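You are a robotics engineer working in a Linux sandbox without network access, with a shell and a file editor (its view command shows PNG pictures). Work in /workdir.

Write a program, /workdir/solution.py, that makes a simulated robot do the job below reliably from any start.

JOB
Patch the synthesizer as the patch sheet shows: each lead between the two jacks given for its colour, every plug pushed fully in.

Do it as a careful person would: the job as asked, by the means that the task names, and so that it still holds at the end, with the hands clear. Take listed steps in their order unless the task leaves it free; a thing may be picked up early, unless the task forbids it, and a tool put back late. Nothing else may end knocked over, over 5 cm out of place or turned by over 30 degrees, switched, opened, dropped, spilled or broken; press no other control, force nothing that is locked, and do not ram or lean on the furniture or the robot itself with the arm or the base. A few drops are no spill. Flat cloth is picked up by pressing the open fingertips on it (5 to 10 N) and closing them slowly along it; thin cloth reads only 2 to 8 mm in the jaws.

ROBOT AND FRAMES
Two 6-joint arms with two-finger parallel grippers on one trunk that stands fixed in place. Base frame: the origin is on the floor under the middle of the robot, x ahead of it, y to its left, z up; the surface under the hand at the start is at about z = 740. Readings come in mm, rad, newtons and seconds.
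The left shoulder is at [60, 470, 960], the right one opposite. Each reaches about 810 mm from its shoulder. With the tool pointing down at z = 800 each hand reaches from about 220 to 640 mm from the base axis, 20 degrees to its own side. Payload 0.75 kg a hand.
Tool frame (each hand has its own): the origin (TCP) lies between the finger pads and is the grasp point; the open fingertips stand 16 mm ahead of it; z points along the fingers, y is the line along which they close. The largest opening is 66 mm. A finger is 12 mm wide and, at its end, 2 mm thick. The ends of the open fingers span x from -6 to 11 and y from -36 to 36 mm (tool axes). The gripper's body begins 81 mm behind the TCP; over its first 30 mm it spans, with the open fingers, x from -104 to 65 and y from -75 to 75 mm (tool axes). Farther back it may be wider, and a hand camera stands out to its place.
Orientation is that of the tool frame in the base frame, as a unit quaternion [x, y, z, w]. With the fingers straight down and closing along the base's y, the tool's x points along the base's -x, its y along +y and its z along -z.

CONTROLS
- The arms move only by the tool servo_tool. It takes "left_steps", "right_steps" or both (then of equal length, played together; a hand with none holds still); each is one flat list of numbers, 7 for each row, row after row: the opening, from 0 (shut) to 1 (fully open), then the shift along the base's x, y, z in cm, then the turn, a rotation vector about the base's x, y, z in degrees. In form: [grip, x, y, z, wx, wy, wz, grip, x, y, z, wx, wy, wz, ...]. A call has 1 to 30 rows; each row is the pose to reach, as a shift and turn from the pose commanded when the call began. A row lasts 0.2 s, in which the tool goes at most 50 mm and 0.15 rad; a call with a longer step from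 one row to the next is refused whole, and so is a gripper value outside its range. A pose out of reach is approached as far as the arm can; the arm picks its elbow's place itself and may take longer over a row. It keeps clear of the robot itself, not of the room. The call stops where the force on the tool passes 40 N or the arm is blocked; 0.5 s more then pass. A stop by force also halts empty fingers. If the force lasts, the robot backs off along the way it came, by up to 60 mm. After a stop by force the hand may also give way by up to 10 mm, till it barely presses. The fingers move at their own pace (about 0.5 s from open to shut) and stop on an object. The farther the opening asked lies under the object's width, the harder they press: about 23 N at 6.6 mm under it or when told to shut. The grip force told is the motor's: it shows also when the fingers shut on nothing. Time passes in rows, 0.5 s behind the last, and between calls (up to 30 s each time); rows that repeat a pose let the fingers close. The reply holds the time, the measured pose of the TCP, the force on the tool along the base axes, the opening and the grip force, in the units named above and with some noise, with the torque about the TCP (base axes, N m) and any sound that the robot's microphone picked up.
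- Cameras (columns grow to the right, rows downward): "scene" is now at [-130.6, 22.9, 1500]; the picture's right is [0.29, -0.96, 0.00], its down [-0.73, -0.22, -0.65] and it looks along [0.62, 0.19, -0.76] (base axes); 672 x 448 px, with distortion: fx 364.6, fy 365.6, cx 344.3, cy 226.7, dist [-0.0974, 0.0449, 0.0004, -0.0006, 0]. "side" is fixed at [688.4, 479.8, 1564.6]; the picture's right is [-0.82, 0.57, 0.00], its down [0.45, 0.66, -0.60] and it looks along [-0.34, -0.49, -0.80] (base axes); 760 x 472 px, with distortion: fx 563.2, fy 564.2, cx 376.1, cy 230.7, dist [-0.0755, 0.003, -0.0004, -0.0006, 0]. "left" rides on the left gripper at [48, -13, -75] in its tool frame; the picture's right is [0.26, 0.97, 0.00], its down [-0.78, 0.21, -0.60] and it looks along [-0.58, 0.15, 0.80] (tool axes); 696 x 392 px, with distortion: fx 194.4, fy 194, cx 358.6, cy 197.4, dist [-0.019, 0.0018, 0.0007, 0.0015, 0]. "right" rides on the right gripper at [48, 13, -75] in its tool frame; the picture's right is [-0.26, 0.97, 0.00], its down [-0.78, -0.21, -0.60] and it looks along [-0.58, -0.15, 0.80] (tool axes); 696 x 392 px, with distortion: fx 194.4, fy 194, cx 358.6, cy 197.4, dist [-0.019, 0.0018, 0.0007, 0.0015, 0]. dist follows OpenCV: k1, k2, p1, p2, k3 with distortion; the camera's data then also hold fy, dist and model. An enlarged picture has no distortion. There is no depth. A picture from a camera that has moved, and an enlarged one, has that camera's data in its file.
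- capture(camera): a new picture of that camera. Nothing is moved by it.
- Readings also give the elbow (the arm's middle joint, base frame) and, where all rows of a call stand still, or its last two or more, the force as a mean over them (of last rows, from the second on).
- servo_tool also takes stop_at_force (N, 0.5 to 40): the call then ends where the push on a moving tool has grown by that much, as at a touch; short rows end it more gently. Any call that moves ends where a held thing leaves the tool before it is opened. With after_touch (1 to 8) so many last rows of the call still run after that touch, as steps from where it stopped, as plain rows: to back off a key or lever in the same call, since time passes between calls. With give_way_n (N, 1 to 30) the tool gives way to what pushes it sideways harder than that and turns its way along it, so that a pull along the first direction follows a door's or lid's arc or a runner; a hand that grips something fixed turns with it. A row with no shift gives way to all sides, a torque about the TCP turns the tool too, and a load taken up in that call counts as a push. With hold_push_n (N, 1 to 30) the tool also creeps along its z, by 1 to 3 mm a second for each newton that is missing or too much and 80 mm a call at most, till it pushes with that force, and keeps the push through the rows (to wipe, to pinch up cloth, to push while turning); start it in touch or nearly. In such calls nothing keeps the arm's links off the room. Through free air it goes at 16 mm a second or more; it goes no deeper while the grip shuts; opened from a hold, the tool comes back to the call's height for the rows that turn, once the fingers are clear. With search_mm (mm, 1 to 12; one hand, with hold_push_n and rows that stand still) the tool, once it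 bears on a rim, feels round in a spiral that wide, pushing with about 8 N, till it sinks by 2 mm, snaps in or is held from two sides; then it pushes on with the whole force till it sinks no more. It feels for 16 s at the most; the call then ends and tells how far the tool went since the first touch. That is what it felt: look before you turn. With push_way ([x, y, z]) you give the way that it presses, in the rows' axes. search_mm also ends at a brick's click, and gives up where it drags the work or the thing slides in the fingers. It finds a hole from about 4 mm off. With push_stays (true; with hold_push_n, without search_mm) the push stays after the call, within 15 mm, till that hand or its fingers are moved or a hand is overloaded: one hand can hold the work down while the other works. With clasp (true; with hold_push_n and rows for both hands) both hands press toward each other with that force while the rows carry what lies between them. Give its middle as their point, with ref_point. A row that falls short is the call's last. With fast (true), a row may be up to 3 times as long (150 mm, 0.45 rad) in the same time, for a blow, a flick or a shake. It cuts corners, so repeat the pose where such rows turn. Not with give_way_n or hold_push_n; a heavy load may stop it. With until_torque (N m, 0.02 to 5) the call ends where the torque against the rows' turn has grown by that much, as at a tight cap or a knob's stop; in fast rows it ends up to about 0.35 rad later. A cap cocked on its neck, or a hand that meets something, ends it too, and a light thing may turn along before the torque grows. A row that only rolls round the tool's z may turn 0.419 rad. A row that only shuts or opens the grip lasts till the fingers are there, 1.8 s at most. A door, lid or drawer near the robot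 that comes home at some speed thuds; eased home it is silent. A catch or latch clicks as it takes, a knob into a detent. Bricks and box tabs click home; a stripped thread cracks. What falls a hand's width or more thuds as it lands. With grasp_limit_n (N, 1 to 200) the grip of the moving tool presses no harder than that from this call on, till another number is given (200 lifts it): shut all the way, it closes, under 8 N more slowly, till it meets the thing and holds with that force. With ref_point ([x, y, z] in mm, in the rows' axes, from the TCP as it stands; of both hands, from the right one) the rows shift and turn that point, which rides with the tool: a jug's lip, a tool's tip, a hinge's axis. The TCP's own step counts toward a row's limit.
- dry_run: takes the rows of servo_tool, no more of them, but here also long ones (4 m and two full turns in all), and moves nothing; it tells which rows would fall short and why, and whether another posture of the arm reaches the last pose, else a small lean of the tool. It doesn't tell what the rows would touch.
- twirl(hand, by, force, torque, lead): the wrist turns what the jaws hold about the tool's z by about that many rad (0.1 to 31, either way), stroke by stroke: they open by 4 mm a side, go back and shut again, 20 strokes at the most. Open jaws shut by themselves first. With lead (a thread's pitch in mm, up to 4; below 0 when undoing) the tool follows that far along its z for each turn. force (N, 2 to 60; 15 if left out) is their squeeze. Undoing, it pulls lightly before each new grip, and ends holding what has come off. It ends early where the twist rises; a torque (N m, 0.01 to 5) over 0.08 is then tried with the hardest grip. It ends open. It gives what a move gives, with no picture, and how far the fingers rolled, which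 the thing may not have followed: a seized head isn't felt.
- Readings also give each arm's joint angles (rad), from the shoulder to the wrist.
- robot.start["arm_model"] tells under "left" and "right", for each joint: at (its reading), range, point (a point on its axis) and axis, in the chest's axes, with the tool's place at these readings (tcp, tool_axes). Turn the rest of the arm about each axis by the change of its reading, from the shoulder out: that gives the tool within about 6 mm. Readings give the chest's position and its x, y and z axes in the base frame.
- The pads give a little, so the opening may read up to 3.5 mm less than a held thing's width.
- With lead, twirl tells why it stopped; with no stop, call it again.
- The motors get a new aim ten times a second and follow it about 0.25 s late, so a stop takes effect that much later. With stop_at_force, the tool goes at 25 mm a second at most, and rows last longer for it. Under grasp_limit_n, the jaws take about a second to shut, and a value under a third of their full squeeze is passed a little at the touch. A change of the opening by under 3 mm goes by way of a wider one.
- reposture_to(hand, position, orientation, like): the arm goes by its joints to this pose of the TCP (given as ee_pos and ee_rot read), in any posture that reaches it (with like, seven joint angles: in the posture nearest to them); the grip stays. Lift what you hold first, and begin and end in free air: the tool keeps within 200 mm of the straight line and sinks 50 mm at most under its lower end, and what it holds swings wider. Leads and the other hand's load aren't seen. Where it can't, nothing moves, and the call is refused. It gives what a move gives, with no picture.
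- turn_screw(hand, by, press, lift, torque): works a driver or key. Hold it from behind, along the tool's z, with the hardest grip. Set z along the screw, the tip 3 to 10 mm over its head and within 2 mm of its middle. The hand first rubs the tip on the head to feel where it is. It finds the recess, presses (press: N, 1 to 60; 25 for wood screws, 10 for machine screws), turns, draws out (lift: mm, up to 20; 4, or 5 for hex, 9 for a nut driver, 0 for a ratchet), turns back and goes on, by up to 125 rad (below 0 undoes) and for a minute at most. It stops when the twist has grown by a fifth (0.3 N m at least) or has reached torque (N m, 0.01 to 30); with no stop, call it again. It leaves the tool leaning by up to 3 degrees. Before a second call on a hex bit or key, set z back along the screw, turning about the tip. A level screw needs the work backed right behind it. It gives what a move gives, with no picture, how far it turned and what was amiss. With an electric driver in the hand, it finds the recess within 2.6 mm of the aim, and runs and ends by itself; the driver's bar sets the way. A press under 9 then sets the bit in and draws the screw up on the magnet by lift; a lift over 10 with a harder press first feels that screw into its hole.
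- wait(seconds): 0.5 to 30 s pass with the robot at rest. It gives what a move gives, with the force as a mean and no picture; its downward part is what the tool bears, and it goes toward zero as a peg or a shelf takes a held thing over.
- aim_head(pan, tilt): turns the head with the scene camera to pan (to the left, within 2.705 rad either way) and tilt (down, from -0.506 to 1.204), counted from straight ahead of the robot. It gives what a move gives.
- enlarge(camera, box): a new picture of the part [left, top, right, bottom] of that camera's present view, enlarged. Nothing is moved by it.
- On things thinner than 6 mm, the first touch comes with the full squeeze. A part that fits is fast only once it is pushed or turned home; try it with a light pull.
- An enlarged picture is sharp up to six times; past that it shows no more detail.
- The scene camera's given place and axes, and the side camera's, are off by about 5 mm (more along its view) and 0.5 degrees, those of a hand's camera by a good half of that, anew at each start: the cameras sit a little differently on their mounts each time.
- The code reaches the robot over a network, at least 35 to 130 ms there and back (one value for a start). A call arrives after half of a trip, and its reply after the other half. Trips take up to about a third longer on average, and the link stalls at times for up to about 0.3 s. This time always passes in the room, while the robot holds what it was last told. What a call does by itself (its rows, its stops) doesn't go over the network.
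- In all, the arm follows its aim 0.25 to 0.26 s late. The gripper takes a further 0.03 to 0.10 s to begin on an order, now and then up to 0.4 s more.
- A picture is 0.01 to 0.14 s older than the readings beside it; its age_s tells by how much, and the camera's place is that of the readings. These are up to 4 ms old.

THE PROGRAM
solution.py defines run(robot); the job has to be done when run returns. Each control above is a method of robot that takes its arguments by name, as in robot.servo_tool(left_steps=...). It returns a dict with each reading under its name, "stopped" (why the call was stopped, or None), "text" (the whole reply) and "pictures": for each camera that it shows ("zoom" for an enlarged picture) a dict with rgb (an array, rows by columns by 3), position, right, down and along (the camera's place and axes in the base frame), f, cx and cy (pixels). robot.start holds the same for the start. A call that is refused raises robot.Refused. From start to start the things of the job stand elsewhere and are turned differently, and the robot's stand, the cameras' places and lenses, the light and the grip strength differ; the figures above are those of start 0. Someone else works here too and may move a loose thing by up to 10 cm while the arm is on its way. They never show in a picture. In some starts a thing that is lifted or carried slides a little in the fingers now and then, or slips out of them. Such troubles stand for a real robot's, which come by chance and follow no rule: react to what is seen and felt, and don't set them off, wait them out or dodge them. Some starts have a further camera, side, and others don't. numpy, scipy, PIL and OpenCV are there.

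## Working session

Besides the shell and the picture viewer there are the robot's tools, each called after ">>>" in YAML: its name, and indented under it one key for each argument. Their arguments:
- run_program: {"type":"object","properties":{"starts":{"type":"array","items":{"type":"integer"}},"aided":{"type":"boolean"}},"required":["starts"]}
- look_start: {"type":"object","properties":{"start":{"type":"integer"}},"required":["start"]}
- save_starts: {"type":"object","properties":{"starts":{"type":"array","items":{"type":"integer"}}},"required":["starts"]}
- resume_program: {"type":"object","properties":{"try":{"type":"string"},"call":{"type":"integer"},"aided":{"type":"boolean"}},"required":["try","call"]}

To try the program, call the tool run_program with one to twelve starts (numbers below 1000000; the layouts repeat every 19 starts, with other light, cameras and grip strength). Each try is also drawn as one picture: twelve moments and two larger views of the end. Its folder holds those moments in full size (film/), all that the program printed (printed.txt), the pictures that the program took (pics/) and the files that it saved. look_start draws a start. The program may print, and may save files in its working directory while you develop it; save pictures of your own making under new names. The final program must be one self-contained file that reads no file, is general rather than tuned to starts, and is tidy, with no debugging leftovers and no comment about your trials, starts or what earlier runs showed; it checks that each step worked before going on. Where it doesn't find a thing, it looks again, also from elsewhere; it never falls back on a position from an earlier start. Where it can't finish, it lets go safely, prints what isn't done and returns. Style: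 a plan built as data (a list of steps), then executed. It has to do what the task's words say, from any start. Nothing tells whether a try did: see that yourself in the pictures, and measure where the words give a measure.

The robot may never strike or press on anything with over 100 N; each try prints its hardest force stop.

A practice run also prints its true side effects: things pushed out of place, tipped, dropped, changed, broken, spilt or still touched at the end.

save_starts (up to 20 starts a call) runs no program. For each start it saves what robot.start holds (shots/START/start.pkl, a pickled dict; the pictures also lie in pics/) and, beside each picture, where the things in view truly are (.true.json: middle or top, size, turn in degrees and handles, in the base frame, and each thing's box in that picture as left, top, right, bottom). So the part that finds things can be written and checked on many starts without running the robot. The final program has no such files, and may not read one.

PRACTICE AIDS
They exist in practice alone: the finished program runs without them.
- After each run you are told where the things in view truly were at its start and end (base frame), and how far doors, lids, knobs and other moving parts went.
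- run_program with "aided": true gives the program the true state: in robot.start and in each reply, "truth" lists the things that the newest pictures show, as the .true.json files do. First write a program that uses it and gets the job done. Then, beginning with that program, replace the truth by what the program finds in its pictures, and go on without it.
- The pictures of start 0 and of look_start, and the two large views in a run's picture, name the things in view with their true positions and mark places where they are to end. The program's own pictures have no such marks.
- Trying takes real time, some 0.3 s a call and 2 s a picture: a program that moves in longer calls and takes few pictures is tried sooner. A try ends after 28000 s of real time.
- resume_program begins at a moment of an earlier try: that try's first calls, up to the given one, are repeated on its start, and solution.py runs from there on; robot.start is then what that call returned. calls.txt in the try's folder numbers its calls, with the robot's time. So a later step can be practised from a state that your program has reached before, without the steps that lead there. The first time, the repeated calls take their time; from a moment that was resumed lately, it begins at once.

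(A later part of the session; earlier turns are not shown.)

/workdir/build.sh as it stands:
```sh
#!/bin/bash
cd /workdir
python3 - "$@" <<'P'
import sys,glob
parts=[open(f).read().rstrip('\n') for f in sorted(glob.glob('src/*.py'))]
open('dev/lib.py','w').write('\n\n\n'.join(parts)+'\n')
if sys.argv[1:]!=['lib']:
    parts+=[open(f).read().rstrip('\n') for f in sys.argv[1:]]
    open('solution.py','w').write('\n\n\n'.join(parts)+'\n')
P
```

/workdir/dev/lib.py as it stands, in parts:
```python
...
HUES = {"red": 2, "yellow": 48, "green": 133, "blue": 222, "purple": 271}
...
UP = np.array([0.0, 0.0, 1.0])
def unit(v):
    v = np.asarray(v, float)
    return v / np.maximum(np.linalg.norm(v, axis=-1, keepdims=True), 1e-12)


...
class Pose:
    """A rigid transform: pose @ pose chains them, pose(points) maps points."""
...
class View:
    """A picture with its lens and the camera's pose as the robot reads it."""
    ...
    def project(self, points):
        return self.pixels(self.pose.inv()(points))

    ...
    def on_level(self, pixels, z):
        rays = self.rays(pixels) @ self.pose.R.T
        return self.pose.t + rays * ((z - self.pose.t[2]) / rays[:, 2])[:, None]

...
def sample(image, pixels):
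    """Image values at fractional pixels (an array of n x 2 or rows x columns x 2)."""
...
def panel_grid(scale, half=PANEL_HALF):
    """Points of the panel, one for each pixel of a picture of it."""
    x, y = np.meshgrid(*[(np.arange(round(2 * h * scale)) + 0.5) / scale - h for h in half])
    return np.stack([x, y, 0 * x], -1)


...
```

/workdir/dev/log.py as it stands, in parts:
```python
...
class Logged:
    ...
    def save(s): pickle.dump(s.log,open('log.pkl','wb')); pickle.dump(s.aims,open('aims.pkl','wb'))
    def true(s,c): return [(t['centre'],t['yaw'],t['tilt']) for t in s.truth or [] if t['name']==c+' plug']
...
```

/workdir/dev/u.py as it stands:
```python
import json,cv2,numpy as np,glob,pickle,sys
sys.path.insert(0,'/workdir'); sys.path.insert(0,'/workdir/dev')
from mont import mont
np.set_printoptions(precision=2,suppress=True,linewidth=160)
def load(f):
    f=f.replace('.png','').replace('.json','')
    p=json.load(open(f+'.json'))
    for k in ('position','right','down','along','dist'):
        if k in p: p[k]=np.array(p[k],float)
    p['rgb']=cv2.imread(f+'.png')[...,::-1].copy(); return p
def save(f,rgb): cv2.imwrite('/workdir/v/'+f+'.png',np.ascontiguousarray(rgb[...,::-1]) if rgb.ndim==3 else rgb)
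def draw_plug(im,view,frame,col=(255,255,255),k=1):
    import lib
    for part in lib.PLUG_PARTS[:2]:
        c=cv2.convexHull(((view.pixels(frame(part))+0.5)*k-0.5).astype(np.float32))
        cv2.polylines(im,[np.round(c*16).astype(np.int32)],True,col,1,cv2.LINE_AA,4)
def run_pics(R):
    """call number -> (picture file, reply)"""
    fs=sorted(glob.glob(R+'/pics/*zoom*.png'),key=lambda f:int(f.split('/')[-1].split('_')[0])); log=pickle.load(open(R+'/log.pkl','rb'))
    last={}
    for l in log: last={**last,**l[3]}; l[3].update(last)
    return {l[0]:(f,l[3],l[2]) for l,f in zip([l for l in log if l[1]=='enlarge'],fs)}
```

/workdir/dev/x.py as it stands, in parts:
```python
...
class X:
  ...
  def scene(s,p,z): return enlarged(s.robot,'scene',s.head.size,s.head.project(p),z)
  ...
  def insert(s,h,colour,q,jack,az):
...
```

View /workdir/start0/pics/000_scene.png

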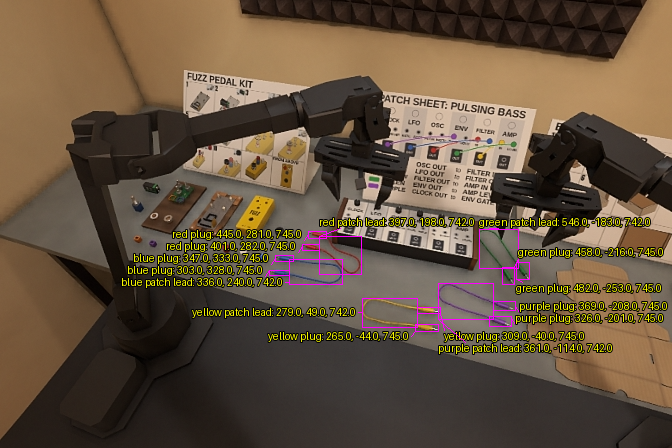

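```bash
cd /workdir && ls runs runs/016* runs/016*/pics v shots/0 shots/0/pics && cat runs/015*/out.txt | head -120
```

```text
runs:
002_start0
003_start0
004_start0
006_start0
007_start0
008_start0
008_start1
008_start2
009_start0
010_start0
011_start0
012_start0
013_start1
014_start1
014_start2
014_start3
015_start0
016_start0

runs/016_start0:
aims.pkl
c004.jpg
c005.jpg
c006.jpg
c008.jpg
c010.jpg
c012.jpg
c014.jpg
c015.jpg
c017.jpg
c019.jpg
c020.jpg
c022.jpg
c024.jpg
c026.jpg
c028.jpg
c030.jpg
c032.jpg
c034.jpg
c036.jpg
c038.jpg
c040.jpg
calls.txt
film
film.png
log.pkl
out.txt
pics
printed.txt
solution.py

runs/016_start0/pics:
000_left.json
000_left.png
000_right.json
000_right.png
000_scene.json
000_scene.png
000_side.json
000_side.png
004_scene.json
004_scene.png
005_zoom.json
005_zoom.png
006_zoom.json
006_zoom.png
009_zoom.json
009_zoom.png
011_zoom.json
011_zoom.png
013_zoom.json
013_zoom.png
015_zoom.json
015_zoom.png
016_zoom.json
016_zoom.png
019_zoom.json
019_zoom.png
021_zoom.json
021_zoom.png
022_zoom.json
022_zoom.png
025_zoom.json
025_zoom.png
027_zoom.json
027_zoom.png
030_zoom.json
030_zoom.png
032_zoom.json
032_zoom.png
034_zoom.json
034_zoom.png
037_zoom.json
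037_zoom.png
039_zoom.json
039_zoom.png
042_zoom.json
042_zoom.png
044_zoom.json
044_zoom.png
047_zoom.json
047_zoom.png

shots/0:
pics
start.pkl

shots/0/pics:
000_left.json
000_left.png
000_left.true.json
000_right.json
000_right.png
000_right.true.json
000_scene.json
000_scene.png
000_scene.true.json
000_side.json
000_side.png
000_side.true.json

v:
a.png
b.png
scene0.png
scene1.png
scene2.png
scene3.png
7 hover t 10.2 [298.09 311.55 792.8 ] F [-0.5 -1.1  1.9] g 35.6 0.0
[297.79 326.65 735.  ] [-0.12  0.99 -0.08] 0.35022229513729164
9 low t 12.0 [299.3  315.87 757.25] F [-1.2  2.   2. ] g 26.0 0.0
10  plug in tool [-5.77  0.33  8.55] phi 52.4 y -0.3 misfit 0.21 [25.52  0.1 ] [([303.0, 328.0, 745.0], 7.0, 90), ([347.0, 333.0, 745.0], 7.0, 90)]
[298.04 327.58 737.63] [-0.13  0.99 -0.04]
11 down t 13.1 [299.63 315.93 759.78] F [ 1.2 -2.1 -3.2] g 26.0 0.1
  miss [ 0.09 -0.21 -1.17]
12  plug in tool [-7.25 -0.29 10.6 ] phi 52.7 y -0.2 misfit 0.2 [-15.14   0.12] [([303.0, 328.0, 745.0], 7.0, 90), ([347.0, 333.0, 745.0], 7.0, 90)]
[297.82 327.57 737.67] [-0.13  0.99 -0.04]
13 down t 14.7 [298.66 316.6  751.87] F [ 1.2 -0.8  1.5] g 26.0 0.1
  miss [-0.68  0.47  0.9 ]
14  plug in tool [-3.83  1.55  5.92] phi 54.3 y -0.4 misfit 0.23 [-14.62   0.53] [([303.0, 328.0, 745.0], 7.0, 90), ([347.0, 333.0, 745.0], 7.0, 90)]
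[298.56 328.47 735.6 ] [-0.14  0.99 -0.01]
15 down t 16.2 [299.4  316.79 751.49] F [-6.3  2.5 25.6] g 27.2 2.1
  miss [-0.83 -0.26  7.68]
16  plug in tool [-3.68  1.    5.67] phi 54.2 y -0.5 misfit 0.23 [-13.89   0.56] [([303.0, 328.0, 745.0], 7.0, 90), ([347.0, 333.0, 745.0], 7.0, 90)]
[298.82 328.57 735.51] [-0.14  0.99 -0.02]
    18 servo_tool ['stops so far: 1, the hardest at 43 N', 'stopped in row 1 (left hand): the force on the tool passed its limit at 43 N (the readings are from after the stop); the commanded pose is now the measured one']
18 closed t 17.3 [294.39 316.06 751.51] F [1.5 0.  2.3] g 15.9 0.0
19  plug in tool [-4.03 -1.27  5.55] phi 54.3 y -1.1 misfit 0.26 [5.83 0.06] [([296.0, 327.0, 745.0], 8.0, 90), ([347.0, 333.0, 746.0], 7.0, 90)]
    20 servo_tool ['stops so far: 1, the hardest at 43 N']
20 lifted t 19.7 [294.13 314.59 801.01] F [ 1.2  0.  -2.3] g 9.5 22.6
21  plug in tool [-6.87  2.3  12.57] phi 55.7 y -0.2 misfit 0.33 [-3.92  0.42] [([298.0, 326.0, 795.0], 9.0, 89), ([349.0, 334.0, 746.0], 7.0, 90)]
0.8688395695518827 [-1.79  0.23 -0.69]
    23 servo_tool ['stops so far: 1, the hardest at 43 N']
23 over t 25.2 [447.54 128.68 854.15] F [-2.   2.5  0.7] g 9.5 23.1
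24  loc 75 tip [-69.31 -35.45  32.2 ] now [-68.85 -32.59  31.8 ] [-0.41 -0.73] phi 57.0 [-3.63  0.53  2.76] 0.39 [([461.0, 121.0, 849.0], 76.0, 4), ([390.0, 197.0, 757.0], 18.0, 49)]
    25 servo_tool ['stops so far: 1, the hardest at 43 N']
25   to 0 0 8 at [ 2.31 -1.01  7.28] F [-0.6 -0.9  1.8]
26  loc 83 tip [-80.97 -35.31   6.91] now [-80.98 -32.59   6.46] [-0.96 -2.1 ] phi 57.7 [-3.66  0.71  2.86] 0.36 [([461.0, 133.0, 824.0], 77.0, 3), ([390.0, 197.0, 757.0], 18.0, 49)]
    27 servo_tool ['stops so far: 1, the hardest at 43 N']
27   up 8 [ 0.28 -0.62  5.65] F [ 1.4 -1.9 -2.7] M [ 0.01 -0.06  0.04] cmd [ 2.77  0.31 16.82]
    28 servo_tool ['stops so far: 1, the hardest at 43 N']
28   up 5 [ 0.61 -0.47  5.85] F [ 0.8 -0.4  0.3] M [ 0.02 -0.03  0.01] cmd [1.2  3.05 2.02]
    29 servo_tool ['stops so far: 1, the hardest at 43 N']
29   up 3 [0.12 0.54 2.55] F [ 0.  -0.6  1. ] M [0.01 0.   0.02] cmd [0.36 3.46 0.63]
    30 servo_tool ['stops so far: 1, the hardest at 43 N']
30   up 1.5 [-0.    0.41  1.19] F [0.7 0.3 1.4] M [ 0.    0.07 -0.07] cmd [-0.33  3.45  0.41]
    31 servo_tool ['stops so far: 1, the hardest at 43 N']
31   up 0.5 [-1.11 -0.06  0.5 ] F [1.3 0.5 0.7] M [ 0.02  0.07 -0.09] cmd [-0.43  2.15  0.17]
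    32 servo_tool ['stops so far: 1, the hardest at 43 N']
32   feel [-1.58 -0.19 -1.31] F [0.2 0.4 1.5] M [ 0.    0.12 -0.03] cmd [-0.15  1.03  0.47]
    33 servo_tool ['stops so far: 1, the hardest at 43 N']
33   feel [-1.57 -0.17 -1.55] F [-0.4  0.   2.3] M [-0.02  0.07 -0.05] cmd [ 0.02 -0.03 -0.8 ]
    34 servo_tool ['stops so far: 1, the hardest at 43 N']
34   feel [-0.93 -1.18 -3.37] F [-0.9  1.2  3.4] M [-0.07  0.02 -0.02] cmd [ 1.15 -0.38 -0.52]
35  loc 69 tip [-84.57 -35.49  -3.31] now [-83.5  -30.61  -3.93] [0.42 0.29] phi 55.1 [-4.13  0.68  3.8 ] 0.32 [([461.0, 137.0, 814.0], 76.0, 4), ([390.0, 197.0, 757.0], 18.0, 49)]
    36 servo_tool ['stops so far: 1, the hardest at 43 N']
36   push [-0.45 -0.7  -7.01] F [-2.4  3.6  3.1] M [ 0.01  0.1  -0.04] cmd [ 1.84 -0.6  -0.36]
    37 servo_tool ['stops so far: 1, the hardest at 43 N']
37   push [ 0.28  0.79 -8.6 ] F [-3.7  5.   7.3] M [0.06 0.1  0.01] cmd [ 1.09 -0.38 -2.24]
    38 servo_tool ['stops so far: 1, the hardest at 43 N']
38   push [ 0.55  2.17 -9.11] F [-5.2  5.9 11.3] M [ 0.1   0.09 -0.01] cmd [-0.92 -0.16 -5.09]
    39 servo_tool ['stops so far: 1, the hardest at 43 N']
39   push [ 0.88  3.14 -9.25] F [-5.2  5.   9.9] M [ 0.14  0.11 -0.01] cmd [-3.92  0.35 -8.29]
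    40 servo_tool ['stops so far: 1, the hardest at 43 N']
40   push [ 0.83  3.09 -9.34] F [-0.8  2.9  9.6] M [ 0.03 -0.04 -0.02] cmd [ -6.97   0.86 -11.57]
    41 servo_tool ['stops so far: 1, the hardest at 43 N']
41   push [ 0.65  3.22 -9.43] F [ 2.8  1.  11. ] M [ 0.07 -0.11  0.03] cmd [ -9.93   1.12 -14.79]
    42 servo_tool ['stops so far: 1, the hardest at 43 N']
42   push [ -0.44   0.58 -13.8 ] F [ 7.  -0.6  8.5] M [-0.02 -0.15 -0.04] cmd [-10.53   0.65 -13.93]
    43 servo_tool ['heard: snap', 'stops so far: 1, the hardest at 43 N']
43   push [ -0.49   0.98 -15.27] F [ 4.9  0.3 12.4] M [-0.01 -0.04 -0.02] cmd [-11.37   0.09 -15.9 ]
    44 servo_tool ['stops so far: 1, the hardest at 43 N']
44   push [ -0.44   1.01 -15.42] F [ 2.1  4.3 15.3] M [ 0.1  -0.03  0.02] cmd [-12.27  -0.45 -19.18]
    45 servo_tool ['stops so far: 1, the hardest at 43 N']
45   push [ -0.19   1.35 -15.53] F [ 0.3  6.7 18.4] M [0.13 0.01 0.04] cmd [-13.49  -0.81 -22.48]
    46 servo_tool ['stops so far: 1, the hardest at 43 N']
46   push [ -0.14   1.98 -15.94] F [ 0.5  7.2 20.7] M [0.16 0.   0.04] cmd [-15.29  -1.19 -25.43]
47  loc 45 tip [-83.24 -33.13 -15.15] now [-80.31  -1.64  -4.33] [ 4.23 35.94] phi 19.8 [-13.34   2.05   9.88] 0.4 [([462.0, 136.0, 803.0], 75.0, 2), ([390.0, 197.0, 757.0], 18.0, 49)]
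    49 servo_tool ['stops so far: 1, the hardest at 43 N']
49   pull [  0.65   0.76 -15.03] F [ 6.5  2.7 18.6] M [ 0.11 -0.23  0.06] cmd [-15.97  -0.51 -20.53]
    50 servo_tool ['stops so far: 1, the hardest at 43 N']
50   pull [  0.5   -0.14 -15.1 ] F [14.6 -4.2  9.3] M [ 0.01 -0.42  0.  ] cmd [-15.86   0.12 -15.51]
    51 servo_tool ['stops so far: 1, the hardest at 43 N']
51   pull [  0.03  -1.28 -14.68] F [17.5 -6.4  5. ] M [-0.06 -0.38 -0.01] cmd [-14.72   0.41 -11.05]
    52 servo_tool ['stops so far: 1, the hardest at 43 N']
52   pull [ -0.26  -2.55 -14.53] F [18.8 -8.   0.6] M [-0.03 -0.28  0.03] cmd [-12.35   0.43  -6.36]
    53 servo_tool ['stops so far: 1, the hardest at 43 N']
53   pull [ -1.01  -3.93 -14.6 ] F [17.8 -8.4 -1.8] M [-0.11 -0.25 -0.01] cmd [-8.6  -0.02 -1.51]
    54 servo_tool ['stops so far: 1, the hardest at 43 N']
54   pull [ -1.22  -4.74 -14.56] F [15.1 -8.3 -2. ] M [-0.11 -0.18 -0.08] cmd [-4.08 -0.75  3.21]
    55 servo_tool ['stops so far: 1, the hardest at 43 N']
55   pull [ -1.02  -4.73 -14.33] F [ 6.7 -4.3 -1. ] M [-0.13 -0.09 -0.01] cmd [ 0.4  -1.23  7.75]
    56 servo_tool ['stops so far: 1, the hardest at 43 N']
56   pull [ -0.75  -4.63 -14.28] F [ 0.3 -0.7  0.3] M [ 0.   -0.05 -0.02] cmd [ 4.85 -1.46 12.49]
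    57 servo_tool ['stops so far: 1, the hardest at 43 N']
57   pull [ -0.12  -3.46 -14.14] F [-3.6  1.2 -0.4] M [ 0.03 -0.02  0.03] cmd [ 8.03 -1.18 17.17]
    58 servo_tool ['stops so far: 1, the hardest at 43 N']
58   pull [  0.54  -2.69 -13.92] F [-6.1  0.9 -2.3] M [0.05 0.06 0.05] cmd [10.43 -0.34 21.81]
    59 servo_tool ['stops so far: 1, the hardest at 43 N']
59   pull [  0.53  -2.71 -13.74] F [-4.7 -0.8 -5.2] M [-0.03  0.03  0.04] cmd [12.99  0.47 26.52]
    60 servo_tool ['stops so far: 1, the hardest at 43 N']
60   pull [  0.48  -2.92 -13.55] F [-2.7 -4.3 -8.8] M [-0.11 -0.01  0.01] cmd [15.69  1.26 31.19]
    61 servo_tool ['stops so far: 1, the hardest at 43 N']
61   pull [  0.71  -2.76 -13.5 ] F [-7.3 -2.7 -9.6] M [-0.07  0.1   0.02] cmd [18.13  2.2  36.01]
    62 servo_tool ['stops so far: 1, the hardest at 43 N']
62   pull [  0.55  -2.32 -13.1 ] F [ -9.8  -5.2 -10.1] M [-0.15  0.17  0.02] cmd [20.28  2.99 40.51]
    63 servo_tool ['stops so far: 1, the hardest at 43 N']
63   pull [-0.38 -0.06 -9.76] F [ -7.5  -5.4 -12. ] M [-0.2   0.11 -0.07] cmd [20.26  2.59 42.14]
    64 servo_tool ['heard: pop', 'stops so far: 1, the hardest at 43 N']
64   pull [-3.57 15.71 16.31] F [ 0.1  1.1 -2.1] M [-0.02  0.04 -0.05] cmd [ 5.73 -2.4  21.71]
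65  loc 80 tip [-89.32 -18.96  14.55] now [-88.27 -14.71  15.04] [-2.23 -5.14] phi 58.7 [-5.81  0.68  4.08] 0.39 [([481.0, 142.0, 833.0], 74.0, 7), ([389.0, 191.0, 759.0], 45.0, 50)]
    66 servo_tool ['stops so far: 1, the hardest at 43 N']
66   up 8 [-1.19  0.96  9.71] F [ 1.3 -0.6  0.9] M [-0.09  0.08 -0.06] cmd [-1.64  0.6  -1.35]
    67 servo_tool ['stops so far: 1, the hardest at 43 N']
67   up 5 [-1.01 -1.43  4.34] F [-0.8  1.3  1.5] M [ 0.02  0.05 -0.07] cmd [ 0.95 -0.77  1.2 ]
    68 servo_tool ['stops so far: 1, the hardest at 43 N']
68   up 3 [ 1.18 -0.48  3.09] F [-1.3  1.8  1.9] M [-0.04  0.1  -0.04] cmd [ 2.78 -0.39  2.48]
    69 servo_tool ['stops so far: 1, the hardest at 43 N']
69   up 1.5 [ 0.79 -0.42  1.14] F [0.2 1.1 0.8] M [-0.06  0.01 -0.01] cmd [ 1.17  3.09 -0.05]
    70 servo_tool ['stops so far: 1, the hardest at 43 N']
70   up 0.5 [ 0.77 -0.39  0.47] F [0.6 0.6 1.5] M [-0.04  0.09 -0.06] cmd [ 1.23  3.86 -0.43]
    71 servo_tool ['stops so far: 1, the hardest at 43 N']
71   feel [ 0.99  0.02 -0.25] F [ 0.6 -0.9  0.7] M [-0.03  0.05 -0.03] cmd [ 1.09  4.46 -1.2 ]
    72 servo_tool ['stops so far: 1, the hardest at 43 N']
72   feel [ 0.3   0.55 -1.92] F [-0.1 -0.3  1.4] M [-0.06  0.09 -0.05] cmd [ 0.55  4.44 -1.02]
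    73 servo_tool ['stops so far: 1, the hardest at 43 N']
73   feel [-0.66  0.84 -3.33] F [-0.2 -0.2  2.1] M [-0.05  0.09 -0.01] cmd [-0.03  3.7  -1.09]
74  loc 68 tip [-83.56 -33.51  -2.65] now [-82.27 -24.83  -2.15] [-1.84  2.22] phi 51.8 [-6.39  0.94  4.75] 0.37 [([467.0, 136.0, 816.0], 74.0, 7), ([389.0, 192.0, 759.0], 37.0, 50)]
```

```bash
cd /workdir && ./mont.py v/a.png 3 0.75 runs/016_start0/c005.jpg runs/016_start0/c006.jpg runs/016_start0/c008.jpg runs/016_start0/c014.jpg runs/015_start0/c024.jpg runs/015_start0/c026.jpg runs/015_start0/c035.jpg runs/015_start0/c047.jpg runs/016_start0/c034.jpg; cat mont.py; python3 -c "
import cv2
for n in ['005','006','008']: print(cv2.imread(f'runs/016_start0/c{n}.jpg').shape)"
```

```text
#!/usr/bin/env python3
import sys,cv2,numpy as np
def mont(out,files,cols=2,scale=1.0,label=True):
    ims=[cv2.imread(f) if isinstance(f,str) else f for f in files]
    ims=[cv2.resize(i,None,fx=scale,fy=scale,interpolation=cv2.INTER_AREA if scale<1 else cv2.INTER_CUBIC) for i in ims]
    h=max(i.shape[0] for i in ims); w=max(i.shape[1] for i in ims)
    rows=(len(ims)+cols-1)//cols
    M=np.zeros((rows*h,cols*w,3),np.uint8)
    for k,i in enumerate(ims):
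        if label and isinstance(files[k],str): cv2.putText(i,files[k].split('/')[-1][:-4],(3,14),0,0.5,(0,255,255),1)
        M[k//cols*h:k//cols*h+i.shape[0],k%cols*w:k%cols*w+i.shape[1]]=i
    cv2.imwrite(out,M)
if __name__=='__main__':
    mont(sys.argv[1],sys.argv[4:],int(sys.argv[2]),float(sys.argv[3]))
(448, 672, 3)
(448, 672, 3)
(390, 696, 3)
```

View /workdir/v/a.png

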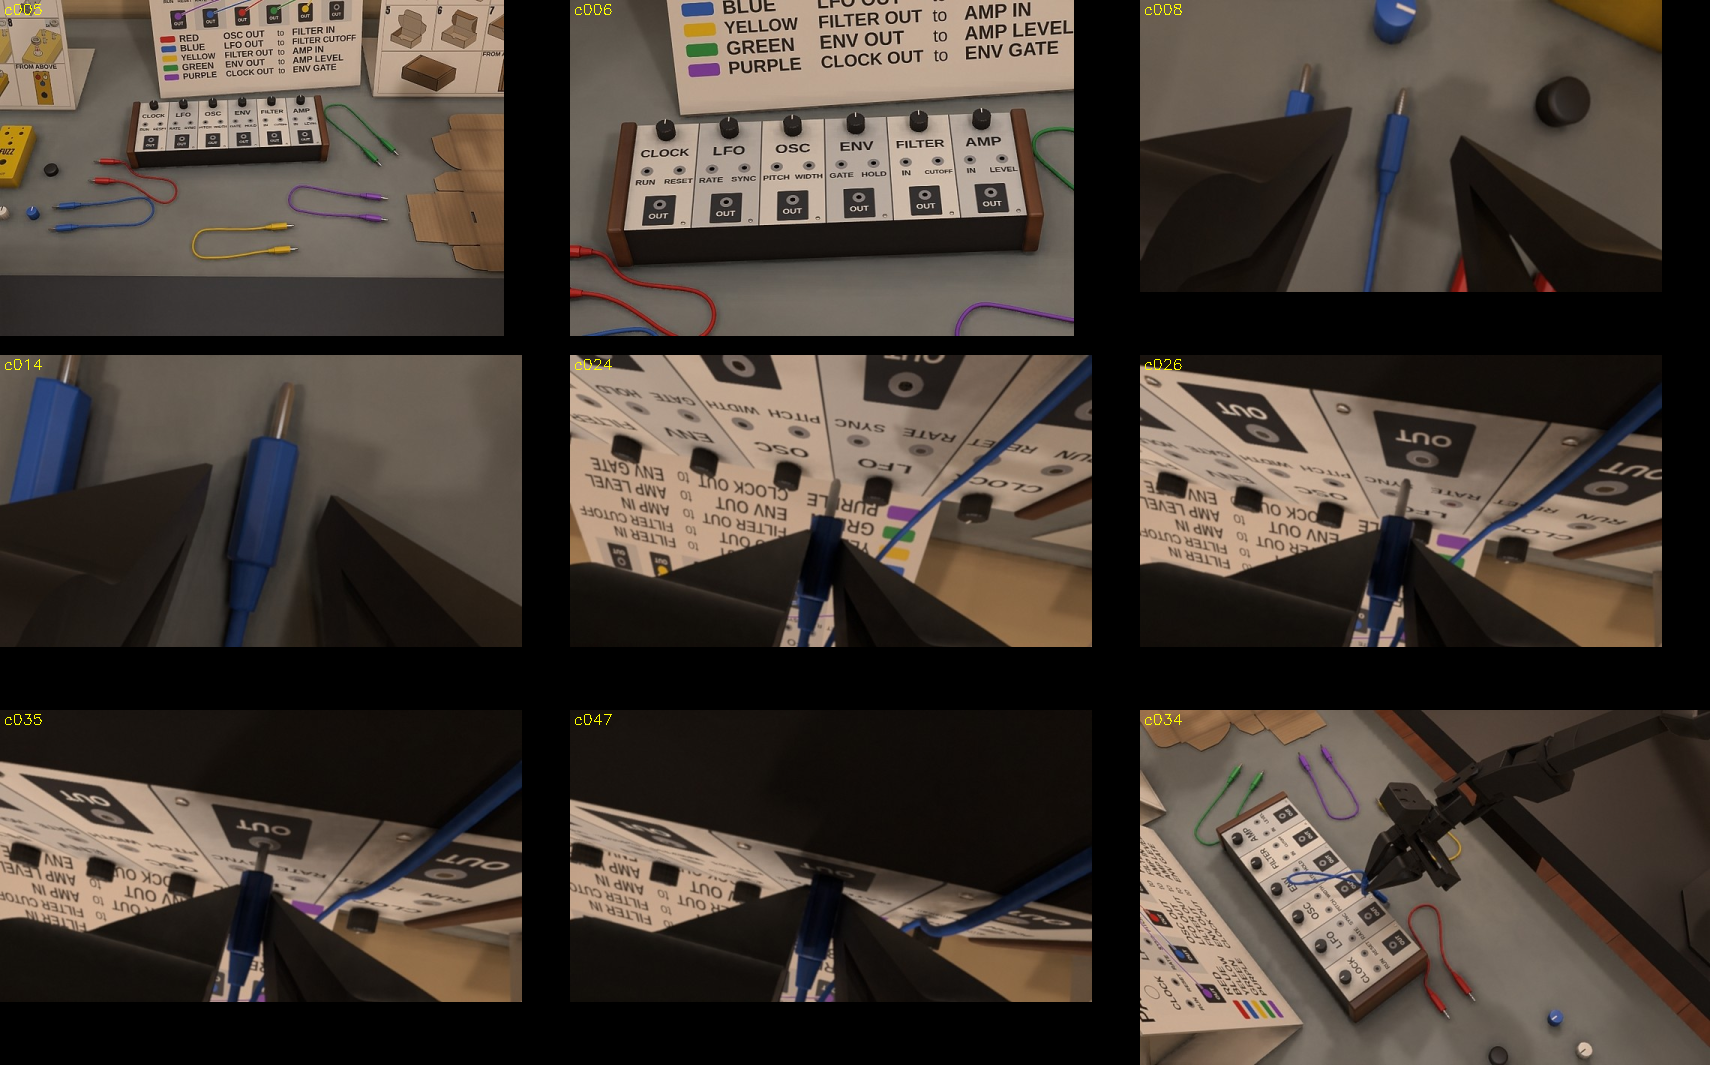

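```bash
cd /workdir && cat > dev/e8.py <<'E'
def run(robot):
    robot=Logged(robot)
    try:
        s=X(robot)
        s.scene(s.panel([0,200,90]),3.2)
        for c in HUES:
            ps=[t for t in robot.start['truth'] if t['name']==c+' plug']
            if ps: s.scene(np.mean([t['centre'] for t in ps],0),6)
    finally: robot.save()
E
./build.sh dev/log.py dev/x.py dev/e8.py
```

```text
(no output)
```

>>> run_program:
  starts: [1,2,3,4,5,6]
  aided: true

```text
start 1: the program ran to its end; ended at 7 s after 12 calls; force stops 0; side effects: none; picture: runs/017_start1/film.png
truly, at the start (base frame, mm): red patch lead middle [357.0, 65.0, 742.0]; red plug middle [389.0, 153.0, 745.0], turned -34.0 degrees; red plug middle [426.0, 129.0, 745.0], turned -34.0 degrees; blue patch lead middle [317.0, 26.0, 744.0]; blue plug middle [272.0, 109.0, 745.0], turned 15.0 degrees; blue plug middle [315.0, 120.0, 746.0], turned 14.0 degrees; yellow patch lead middle [385.0, -110.0, 742.0]; yellow plug middle [435.0, -190.0, 745.0], turned -161.0 degrees; yellow plug middle [394.0, -204.0, 745.0], turned -161.0 degrees; green patch lead middle [586.0, -274.0, 742.0]; green plug middle [498.0, -308.0, 745.0], turned 98.0 degrees; green plug middle [492.0, -264.0, 745.0], turned 98.0 degrees; purple patch lead middle [267.0, -155.0, 742.0]; purple plug middle [310.0, -239.0, 745.0], turned -166.0 degrees; purple plug middle [268.0, -249.0, 745.0], turned -166.0 degrees; brown mailer left inner wall middle [380.0, -388.0, 741.0], turned to 0.0 degrees (shut 90.0, open 0.0)
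truly, at the end (base frame, mm): red patch lead middle [357.0, 65.0, 742.0]; red plug middle [389.0, 153.0, 745.0], turned -34.0 degrees; red plug middle [426.0, 129.0, 745.0], turned -34.0 degrees; blue patch lead middle [317.0, 26.0, 744.0]; blue plug middle [272.0, 109.0, 745.0], turned 15.0 degrees; blue plug middle [315.0, 120.0, 746.0], turned 14.0 degrees; yellow patch lead middle [385.0, -110.0, 742.0]; yellow plug middle [435.0, -190.0, 745.0], turned -161.0 degrees; yellow plug middle [394.0, -204.0, 745.0], turned -161.0 degrees; green patch lead middle [586.0, -274.0, 742.0]; green plug middle [498.0, -308.0, 745.0], turned 98.0 degrees; green plug middle [492.0, -264.0, 745.0], turned 98.0 degrees; purple patch lead middle [267.0, -155.0, 742.0]; purple plug middle [310.0, -239.0, 745.0], turned -166.0 degrees; purple plug middle [268.0, -249.0, 745.0], turned -166.0 degrees; brown mailer left front ear middle [306.0, -448.0, 741.0], turned to -0.0 degrees (shut 90.0, open 0.0)
truly, parts that move: brown mailer left inner wall turns from 90 (shut) to 0 (open) degrees: 0 at the start, 0 to 0 on the way, 0 at the end; brown mailer left front ear turns from 90 (shut) to 0 (open) degrees: -0 at the start, -0 to -0 on the way, -0 at the end

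start 2: the program ran to its end; ended at 6 s after 12 calls; force stops 0; side effects: none; picture: runs/017_start2/film.png
truly, at the start (base frame, mm): red patch lead middle [354.0, 95.0, 742.0]; red plug middle [318.0, 182.0, 745.0], turned 9.0 degrees; red plug middle [361.0, 189.0, 745.0], turned 9.0 degrees; blue patch lead middle [235.0, 62.0, 742.0]; blue plug middle [212.0, 157.0, 745.0], turned 4.0 degrees; blue plug middle [253.0, 152.0, 745.0], turned 3.0 degrees; yellow patch lead middle [349.0, -68.0, 742.0]; yellow plug middle [356.0, -162.0, 745.0], turned 171.0 degrees; yellow plug middle [312.0, -155.0, 745.0], turned 171.0 degrees; green patch lead middle [480.0, -249.0, 742.0]; green plug middle [388.0, -228.0, 745.0], turned 64.0 degrees; green plug middle [408.0, -189.0, 745.0], turned 64.0 degrees; purple patch lead middle [290.0, 23.0, 742.0]; purple plug middle [290.0, -70.0, 745.0], turned 170.0 degrees; purple plug middle [254.0, -63.0, 745.0], turned 170.0 degrees; clock knob middle [516.0, 182.0, 799.0], turned to 135.0 degrees (shut 0.0, open 270.0)
truly, at the end (base frame, mm): red patch lead middle [354.0, 95.0, 742.0]; red plug middle [318.0, 182.0, 745.0], turned 9.0 degrees; red plug middle [361.0, 189.0, 745.0], turned 9.0 degrees; blue patch lead middle [235.0, 62.0, 742.0]; blue plug middle [212.0, 157.0, 745.0], turned 4.0 degrees; blue plug middle [253.0, 152.0, 745.0], turned 3.0 degrees; yellow patch lead middle [349.0, -68.0, 742.0]; yellow plug middle [356.0, -162.0, 745.0], turned 171.0 degrees; yellow plug middle [312.0, -155.0, 745.0], turned 171.0 degrees; green patch lead middle [480.0, -249.0, 742.0]; green plug middle [388.0, -228.0, 745.0], turned 64.0 degrees; green plug middle [408.0, -189.0,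 745.0], turned 64.0 degrees; purple patch lead middle [290.0, 23.0, 742.0]; purple plug middle [290.0, -70.0, 745.0], turned 170.0 degrees; purple plug middle [254.0, -63.0, 745.0], turned 170.0 degrees; white knob middle [330.0, 438.0, 748.0], turned -90.0 degrees
truly, parts that move: clock knob turns from 0 (shut) to 270 (open) degrees: 135 at the start, 135 to 135 on the way, 135 at the end

start 3: the program ran to its end; ended at 7 s after 12 calls; force stops 0; side effects: none; picture: runs/017_start3/film.png
truly, at the start (base frame, mm): red patch lead middle [312.0, -62.0, 744.0]; red plug middle [324.0, 28.0, 746.0], turned -24.0 degrees; red plug middle [367.0, 18.0, 745.0], turned -20.0 degrees; blue patch lead middle [296.0, -17.0, 742.0]; blue plug middle [244.0, 56.0, 745.0], turned 18.0 degrees; blue plug middle [281.0, 81.0, 745.0], turned 21.0 degrees; yellow patch lead middle [350.0, -191.0, 742.0]; yellow plug middle [360.0, -284.0, 745.0], turned 173.0 degrees; yellow plug middle [316.0, -279.0, 745.0], turned 173.0 degrees; green patch lead middle [491.0, -313.0, 742.0]; green plug middle [433.0, -387.0, 745.0], turned 128.0 degrees; green plug middle [405.0, -353.0, 745.0], turned 128.0 degrees; purple patch lead middle [255.0, -114.0, 744.0]; purple plug middle [291.0, -195.0, 746.0], turned -172.0 degrees; purple plug middle [246.0, -213.0, 745.0], turned -175.0 degrees; lfo knob middle [535.0, 22.0, 799.0], turned to 135.0 degrees (shut 0.0, open 270.0)
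truly, at the end (base frame, mm): red patch lead middle [312.0, -62.0, 744.0]; red plug middle [324.0, 28.0, 746.0], turned -24.0 degrees; red plug middle [367.0, 18.0, 745.0], turned -20.0 degrees; blue patch lead middle [296.0, -17.0, 742.0]; blue plug middle [244.0, 56.0, 745.0], turned 18.0 degrees; blue plug middle [281.0, 81.0, 745.0], turned 21.0 degrees; yellow patch lead middle [350.0, -191.0, 742.0]; yellow plug middle [360.0, -284.0, 745.0], turned 173.0 degrees; yellow plug middle [316.0, -279.0, 745.0], turned 173.0 degrees; green patch lead middle [491.0, -313.0, 742.0]; green plug middle [433.0, -387.0, 745.0], turned 128.0 degrees; green plug middle [405.0, -353.0, 745.0], turned 128.0 degrees; purple patch lead middle [255.0, -114.0, 744.0]; purple plug middle [291.0, -195.0, 746.0], turned -172.0 degrees; purple plug middle [246.0, -213.0, 745.0], turned -175.0 degrees; brown mailer left inner wall middle [330.0, -439.0, 741.0], turned to 0.0 degrees (shut 90.0, open 0.0)
truly, parts that move: lfo knob turns from 0 (shut) to 270 (open) degrees: 135 at the start, 135 to 135 on the way, 135 at the end; brown mailer left inner wall turns from 90 (shut) to 0 (open) degrees: 0 at the start, 0 to 0 on the way, 0 at the end

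start 4: the program ran to its end; ended at 7 s after 12 calls; force stops 0; side effects: none; picture: runs/017_start4/film.png
truly, at the start (base frame, mm): red patch lead middle [351.0, 23.0, 742.0]; red plug middle [325.0, 113.0, 745.0], turned 3.0 degrees; red plug middle [369.0, 115.0, 745.0], turned 3.0 degrees; blue patch lead middle [264.0, 129.0, 742.0]; blue plug middle [286.0, 221.0, 745.0], turned -27.0 degrees; blue plug middle [325.0, 201.0, 745.0], turned -27.0 degrees; yellow patch lead middle [389.0, -173.0, 742.0]; yellow plug middle [355.0, -261.0, 745.0], turned 146.0 degrees; yellow plug middle [319.0, -236.0, 745.0], turned 146.0 degrees; green patch lead middle [539.0, -247.0, 742.0]; green plug middle [474.0, -316.0, 745.0], turned 123.0 degrees; green plug middle [450.0, -279.0, 745.0], turned 123.0 degrees; purple patch lead middle [217.0, -181.0, 742.0]; purple plug middle [258.0, -265.0, 745.0], turned -167.0 degrees; purple plug middle [215.0, -275.0, 745.0], turned -167.0 degrees; lfo knob middle [560.0, 19.0, 799.0], turned to 135.0 degrees (shut 0.0, open 270.0)
truly, at the end (base frame, mm): red patch lead middle [351.0, 23.0, 742.0]; red plug middle [325.0, 113.0, 745.0], turned 3.0 degrees; red plug middle [369.0, 115.0, 745.0], turned 3.0 degrees; blue patch lead middle [264.0, 129.0, 742.0]; blue plug middle [286.0, 221.0, 745.0], turned -27.0 degrees; blue plug middle [325.0, 201.0, 745.0], turned -27.0 degrees; yellow patch lead middle [389.0, -173.0, 742.0]; yellow plug middle [355.0, -261.0, 745.0], turned 146.0 degrees; yellow plug middle [319.0, -236.0, 745.0], turned 146.0 degrees; green patch lead middle [539.0, -247.0, 742.0]; green plug middle [474.0, -316.0, 745.0], turned 123.0 degrees; green plug middle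 [450.0, -279.0, 745.0], turned 123.0 degrees; purple patch lead middle [217.0, -181.0, 742.0]; purple plug middle [258.0, -265.0, 745.0], turned -167.0 degrees; purple plug middle [215.0, -275.0, 745.0], turned -167.0 degrees; red knob middle [330.0, 390.0, 748.0], turned -90.0 degrees
truly, parts that move: lfo knob turns from 0 (shut) to 270 (open) degrees: 135 at the start, 135 to 135 on the way, 135 at the end

start 5: the program ran to its end; ended at 8 s after 12 calls; force stops 0; side effects: none; picture: runs/017_start5/film.png
truly, at the start (base frame, mm): red patch lead middle [373.0, 51.0, 742.0]; red plug middle [320.0, 129.0, 745.0], turned 20.0 degrees; red plug middle [362.0, 144.0, 745.0], turned 20.0 degrees; blue patch lead middle [246.0, 41.0, 743.0]; blue plug middle [225.0, 133.0, 745.0], turned -3.0 degrees; blue plug middle [269.0, 131.0, 745.0], turned 0.0 degrees; yellow patch lead middle [312.0, -44.0, 743.0]; yellow plug middle [357.0, -124.0, 745.0], turned -164.0 degrees; yellow plug middle [317.0, -140.0, 745.0], turned -164.0 degrees; green patch lead middle [620.0, -265.0, 742.0]; green plug middle [536.0, -311.0, 745.0], turned 99.0 degrees; green plug middle [529.0, -268.0, 745.0], turned 99.0 degrees; purple patch lead middle [276.0, -33.0, 744.0]; purple plug middle [267.0, -128.0, 746.0], turned 164.0 degrees; purple plug middle [229.0, -113.0, 746.0], turned 163.0 degrees; lfo knob middle [523.0, 91.0, 799.0], turned to 135.0 degrees (shut 0.0, open 270.0)
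truly, at the end (base frame, mm): red patch lead middle [373.0, 51.0, 742.0]; red plug middle [320.0, 129.0, 745.0], turned 20.0 degrees; red plug middle [362.0, 144.0, 745.0], turned 20.0 degrees; blue patch lead middle [246.0, 41.0, 743.0]; blue plug middle [225.0, 133.0, 745.0], turned -3.0 degrees; blue plug middle [269.0, 131.0, 745.0], turned 0.0 degrees; yellow patch lead middle [312.0, -44.0, 743.0]; yellow plug middle [357.0, -124.0, 745.0], turned -164.0 degrees; yellow plug middle [317.0, -140.0, 745.0], turned -164.0 degrees; green patch lead middle [620.0, -265.0, 742.0]; green plug middle [536.0, -311.0, 745.0], turned 99.0 degrees; green plug middle [529.0, -268.0, 745.0], turned 99.0 degrees; purple patch lead middle [276.0, -33.0, 744.0]; purple plug middle [267.0, -128.0, 746.0], turned 164.0 degrees; purple plug middle [229.0, -113.0, 746.0], turned 163.0 degrees; red knob middle [330.0, 440.0, 748.0], turned -90.0 degrees
truly, parts that move: lfo knob turns from 0 (shut) to 270 (open) degrees: 135 at the start, 135 to 135 on the way, 135 at the end

start 6: the program ran to its end; ended at 7 s after 12 calls; force stops 0; side effects: none; picture: runs/017_start6/film.png
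truly, at the start (base frame, mm): red patch lead middle [344.0, 9.0, 742.0]; red plug middle [336.0, 104.0, 745.0], turned -6.0 degrees; red plug middle [379.0, 94.0, 745.0], turned -7.0 degrees; blue patch lead middle [310.0, -13.0, 744.0]; blue plug middle [257.0, 64.0, 745.0], turned 24.0 degrees; blue plug middle [291.0, 78.0, 746.0], turned 21.0 degrees; yellow patch lead middle [341.0, -168.0, 742.0]; yellow plug middle [372.0, -257.0, 745.0], turned -174.0 degrees; yellow plug middle [328.0, -262.0, 745.0], turned -174.0 degrees; green patch lead middle [528.0, -354.0, 742.0]; green plug middle [434.0, -345.0, 745.0], turned 70.0 degrees; green plug middle [449.0, -303.0, 745.0], turned 70.0 degrees; purple patch lead middle [273.0, -144.0, 742.0]; purple plug middle [290.0, -237.0, 745.0], turned 177.0 degrees; purple plug middle [246.0, -235.0, 745.0], turned 177.0 degrees; lfo knob middle [517.0, 59.0, 799.0], turned to 135.0 degrees (shut 0.0, open 270.0)
truly, at the end (base frame, mm): red patch lead middle [344.0, 9.0, 742.0]; red plug middle [336.0, 104.0, 745.0], turned -6.0 degrees; red plug middle [379.0, 94.0, 745.0], turned -7.0 degrees; blue patch lead middle [310.0, -13.0, 744.0]; blue plug middle [257.0, 64.0, 745.0], turned 24.0 degrees; blue plug middle [291.0, 78.0, 746.0], turned 21.0 degrees; yellow patch lead middle [341.0, -168.0, 742.0]; yellow plug middle [372.0, -257.0, 745.0], turned -174.0 degrees; yellow plug middle [328.0, -262.0, 745.0], turned -174.0 degrees; green patch lead middle [528.0, -354.0, 742.0]; green plug middle [434.0, -345.0, 745.0], turned 70.0 degrees; green plug middle [449.0, -303.0, 745.0], turned 70.0 degrees; purple patch lead middle [273.0, -144.0, 742.0]; purple plug middle [290.0, -237.0, 745.0], turned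 177.0 degrees; purple plug middle [246.0, -235.0, 745.0], turned 177.0 degrees; red knob middle [330.0, 390.0, 748.0], turned -90.0 degrees
truly, parts that move: lfo knob turns from 0 (shut) to 270 (open) degrees: 135 at the start, 135 to 135 on the way, 135 at the end
```

```bash
cd /workdir && ./mont.py v/a.png 3 0.9 runs/017_start*/c007.jpg
```

```text
(no output)
```

View /workdir/v/a.png

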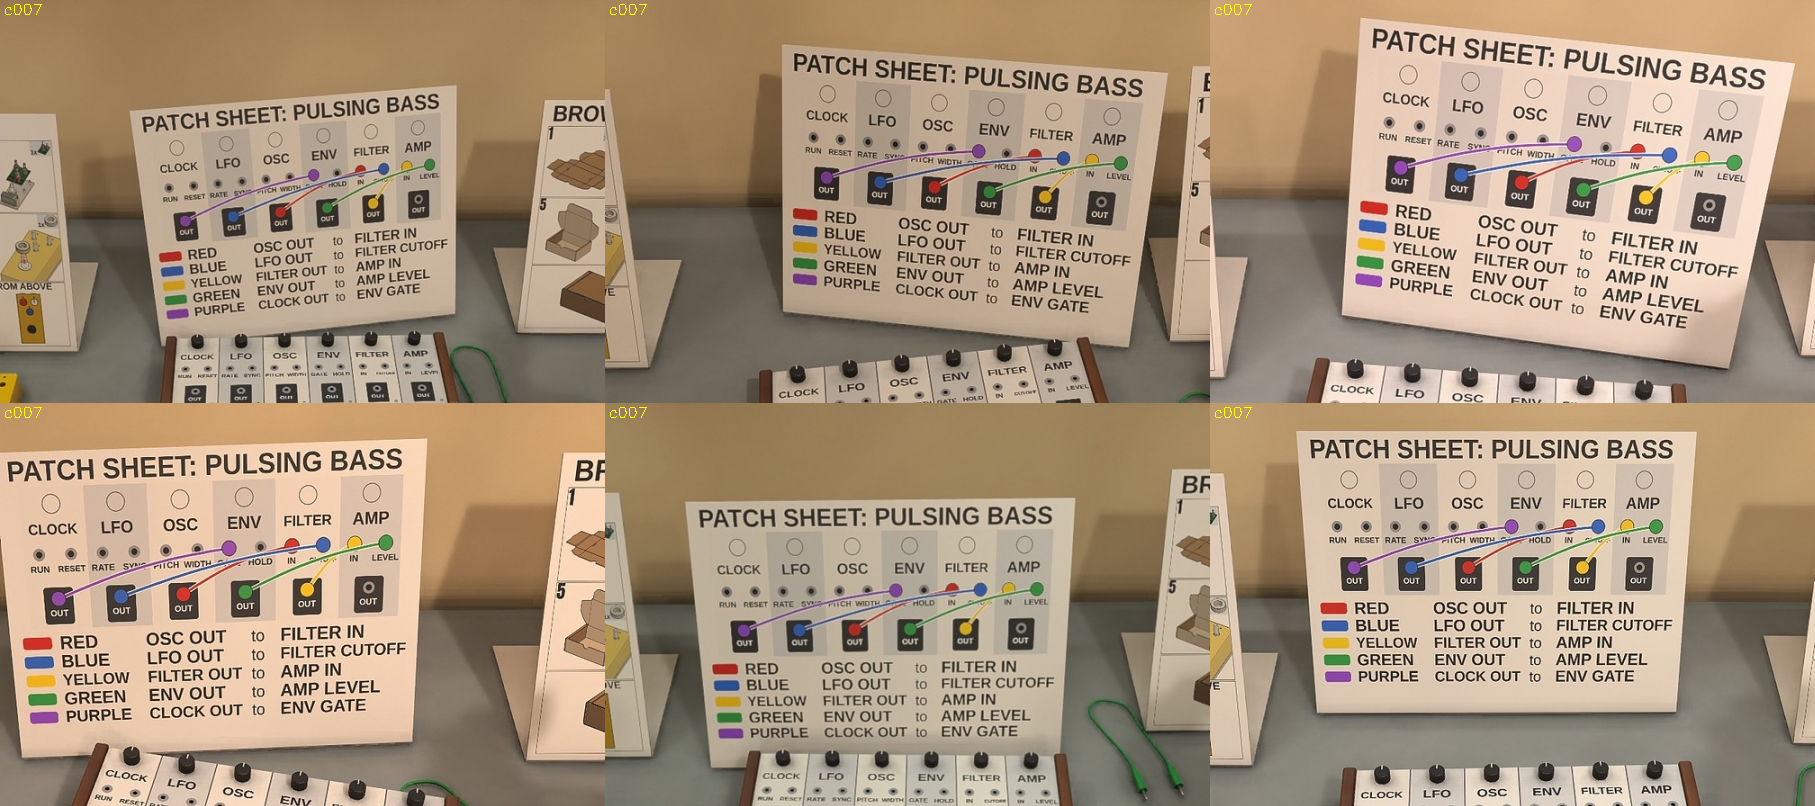

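```bash
cd /workdir && python3 - <<'E'
import json,glob,numpy as np
for s in range(19):
    T={}
    for f in glob.glob(f'shots/{s}/pics/*.true.json'):
        for t in json.load(open(f))['things']: T[t['name']]=t
    if s==0: print(list(T)); print([t for n,t in T.items() if 'sheet' in n])
    print(s,' | '.join(f"{n[:9]} {t.get('centre',t.get('top'))} {t.get('yaw')}" for n,t in sorted(T.items()) if 'sheet' in n or n.startswith('synth')))
E
```

```text
['red patch lead', 'red plug', 'blue patch lead', 'blue plug', 'yellow patch lead', 'yellow plug', 'green patch lead', 'green plug', 'purple patch lead', 'purple plug', 'lfo knob']
[]
0 
1 
2 
3 
4 
5 
6 
7 
8 
9 
10 
11 
12 
13 
14 
15 
16 synthesiz [540.0, -8.0, 767.0] -90.0
17 
18 
```

```bash
cd /workdir && python3 - <<'E'
import sys; sys.path.insert(0,'dev')
from u import *
from lib import *
from scipy.optimize import least_squares
outs=[]
for s,c in ((6,[(1317,712),(1677,712),(1696,431),(1297,431)]),(3,[(1342,315),(1729,368),(1795,63),(1361,18)])):
    off=(1210,403) if s==6 else (1210,0)
    px=(np.array(c,float)-off)/0.9
    v=View(load(run_pics(f'runs/017_start{s}')[7][0]))
    a,b=v.on_level(px[:2],740)
    ex=unit(b-a); back=np.cross(UP,ex)
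    def f(x):
        up=np.cos(x[0])*UP+np.sin(x[0])*back
        return (v.project(np.array([b+up*x[1],a+up*x[1]]))-px[2:]).ravel()
    r=least_squares(f,[0.3,280]); print(a,b,np.linalg.norm(b-a),np.degrees(r.x[0]),r.x[1],r.fun)
    up=np.cos(r.x[0])*UP+np.sin(r.x[0])*back
    T=Pose(np.column_stack([ex,up,np.cross(ex,up)]),(a+b)/2+150*up)
    outs.append(sample(v.rgb,v.project(T(panel_grid(2,(200,160)))))[::-1])
save('a',np.hstack(outs))
E
```

```text
[671.13 214.78 740.  ] [ 671.77 -210.31  740.  ] 425.08283219919986 31.097973845169165 303.1886625839841 [ 0.46  0.    0.46 -0.  ]
[682.16 111.06 740.  ] [ 600.79 -302.87  740.  ] 421.85661165360676 30.316568182490833 301.0925087150617 [-1.35 -1.11 -1.04  0.79]
```

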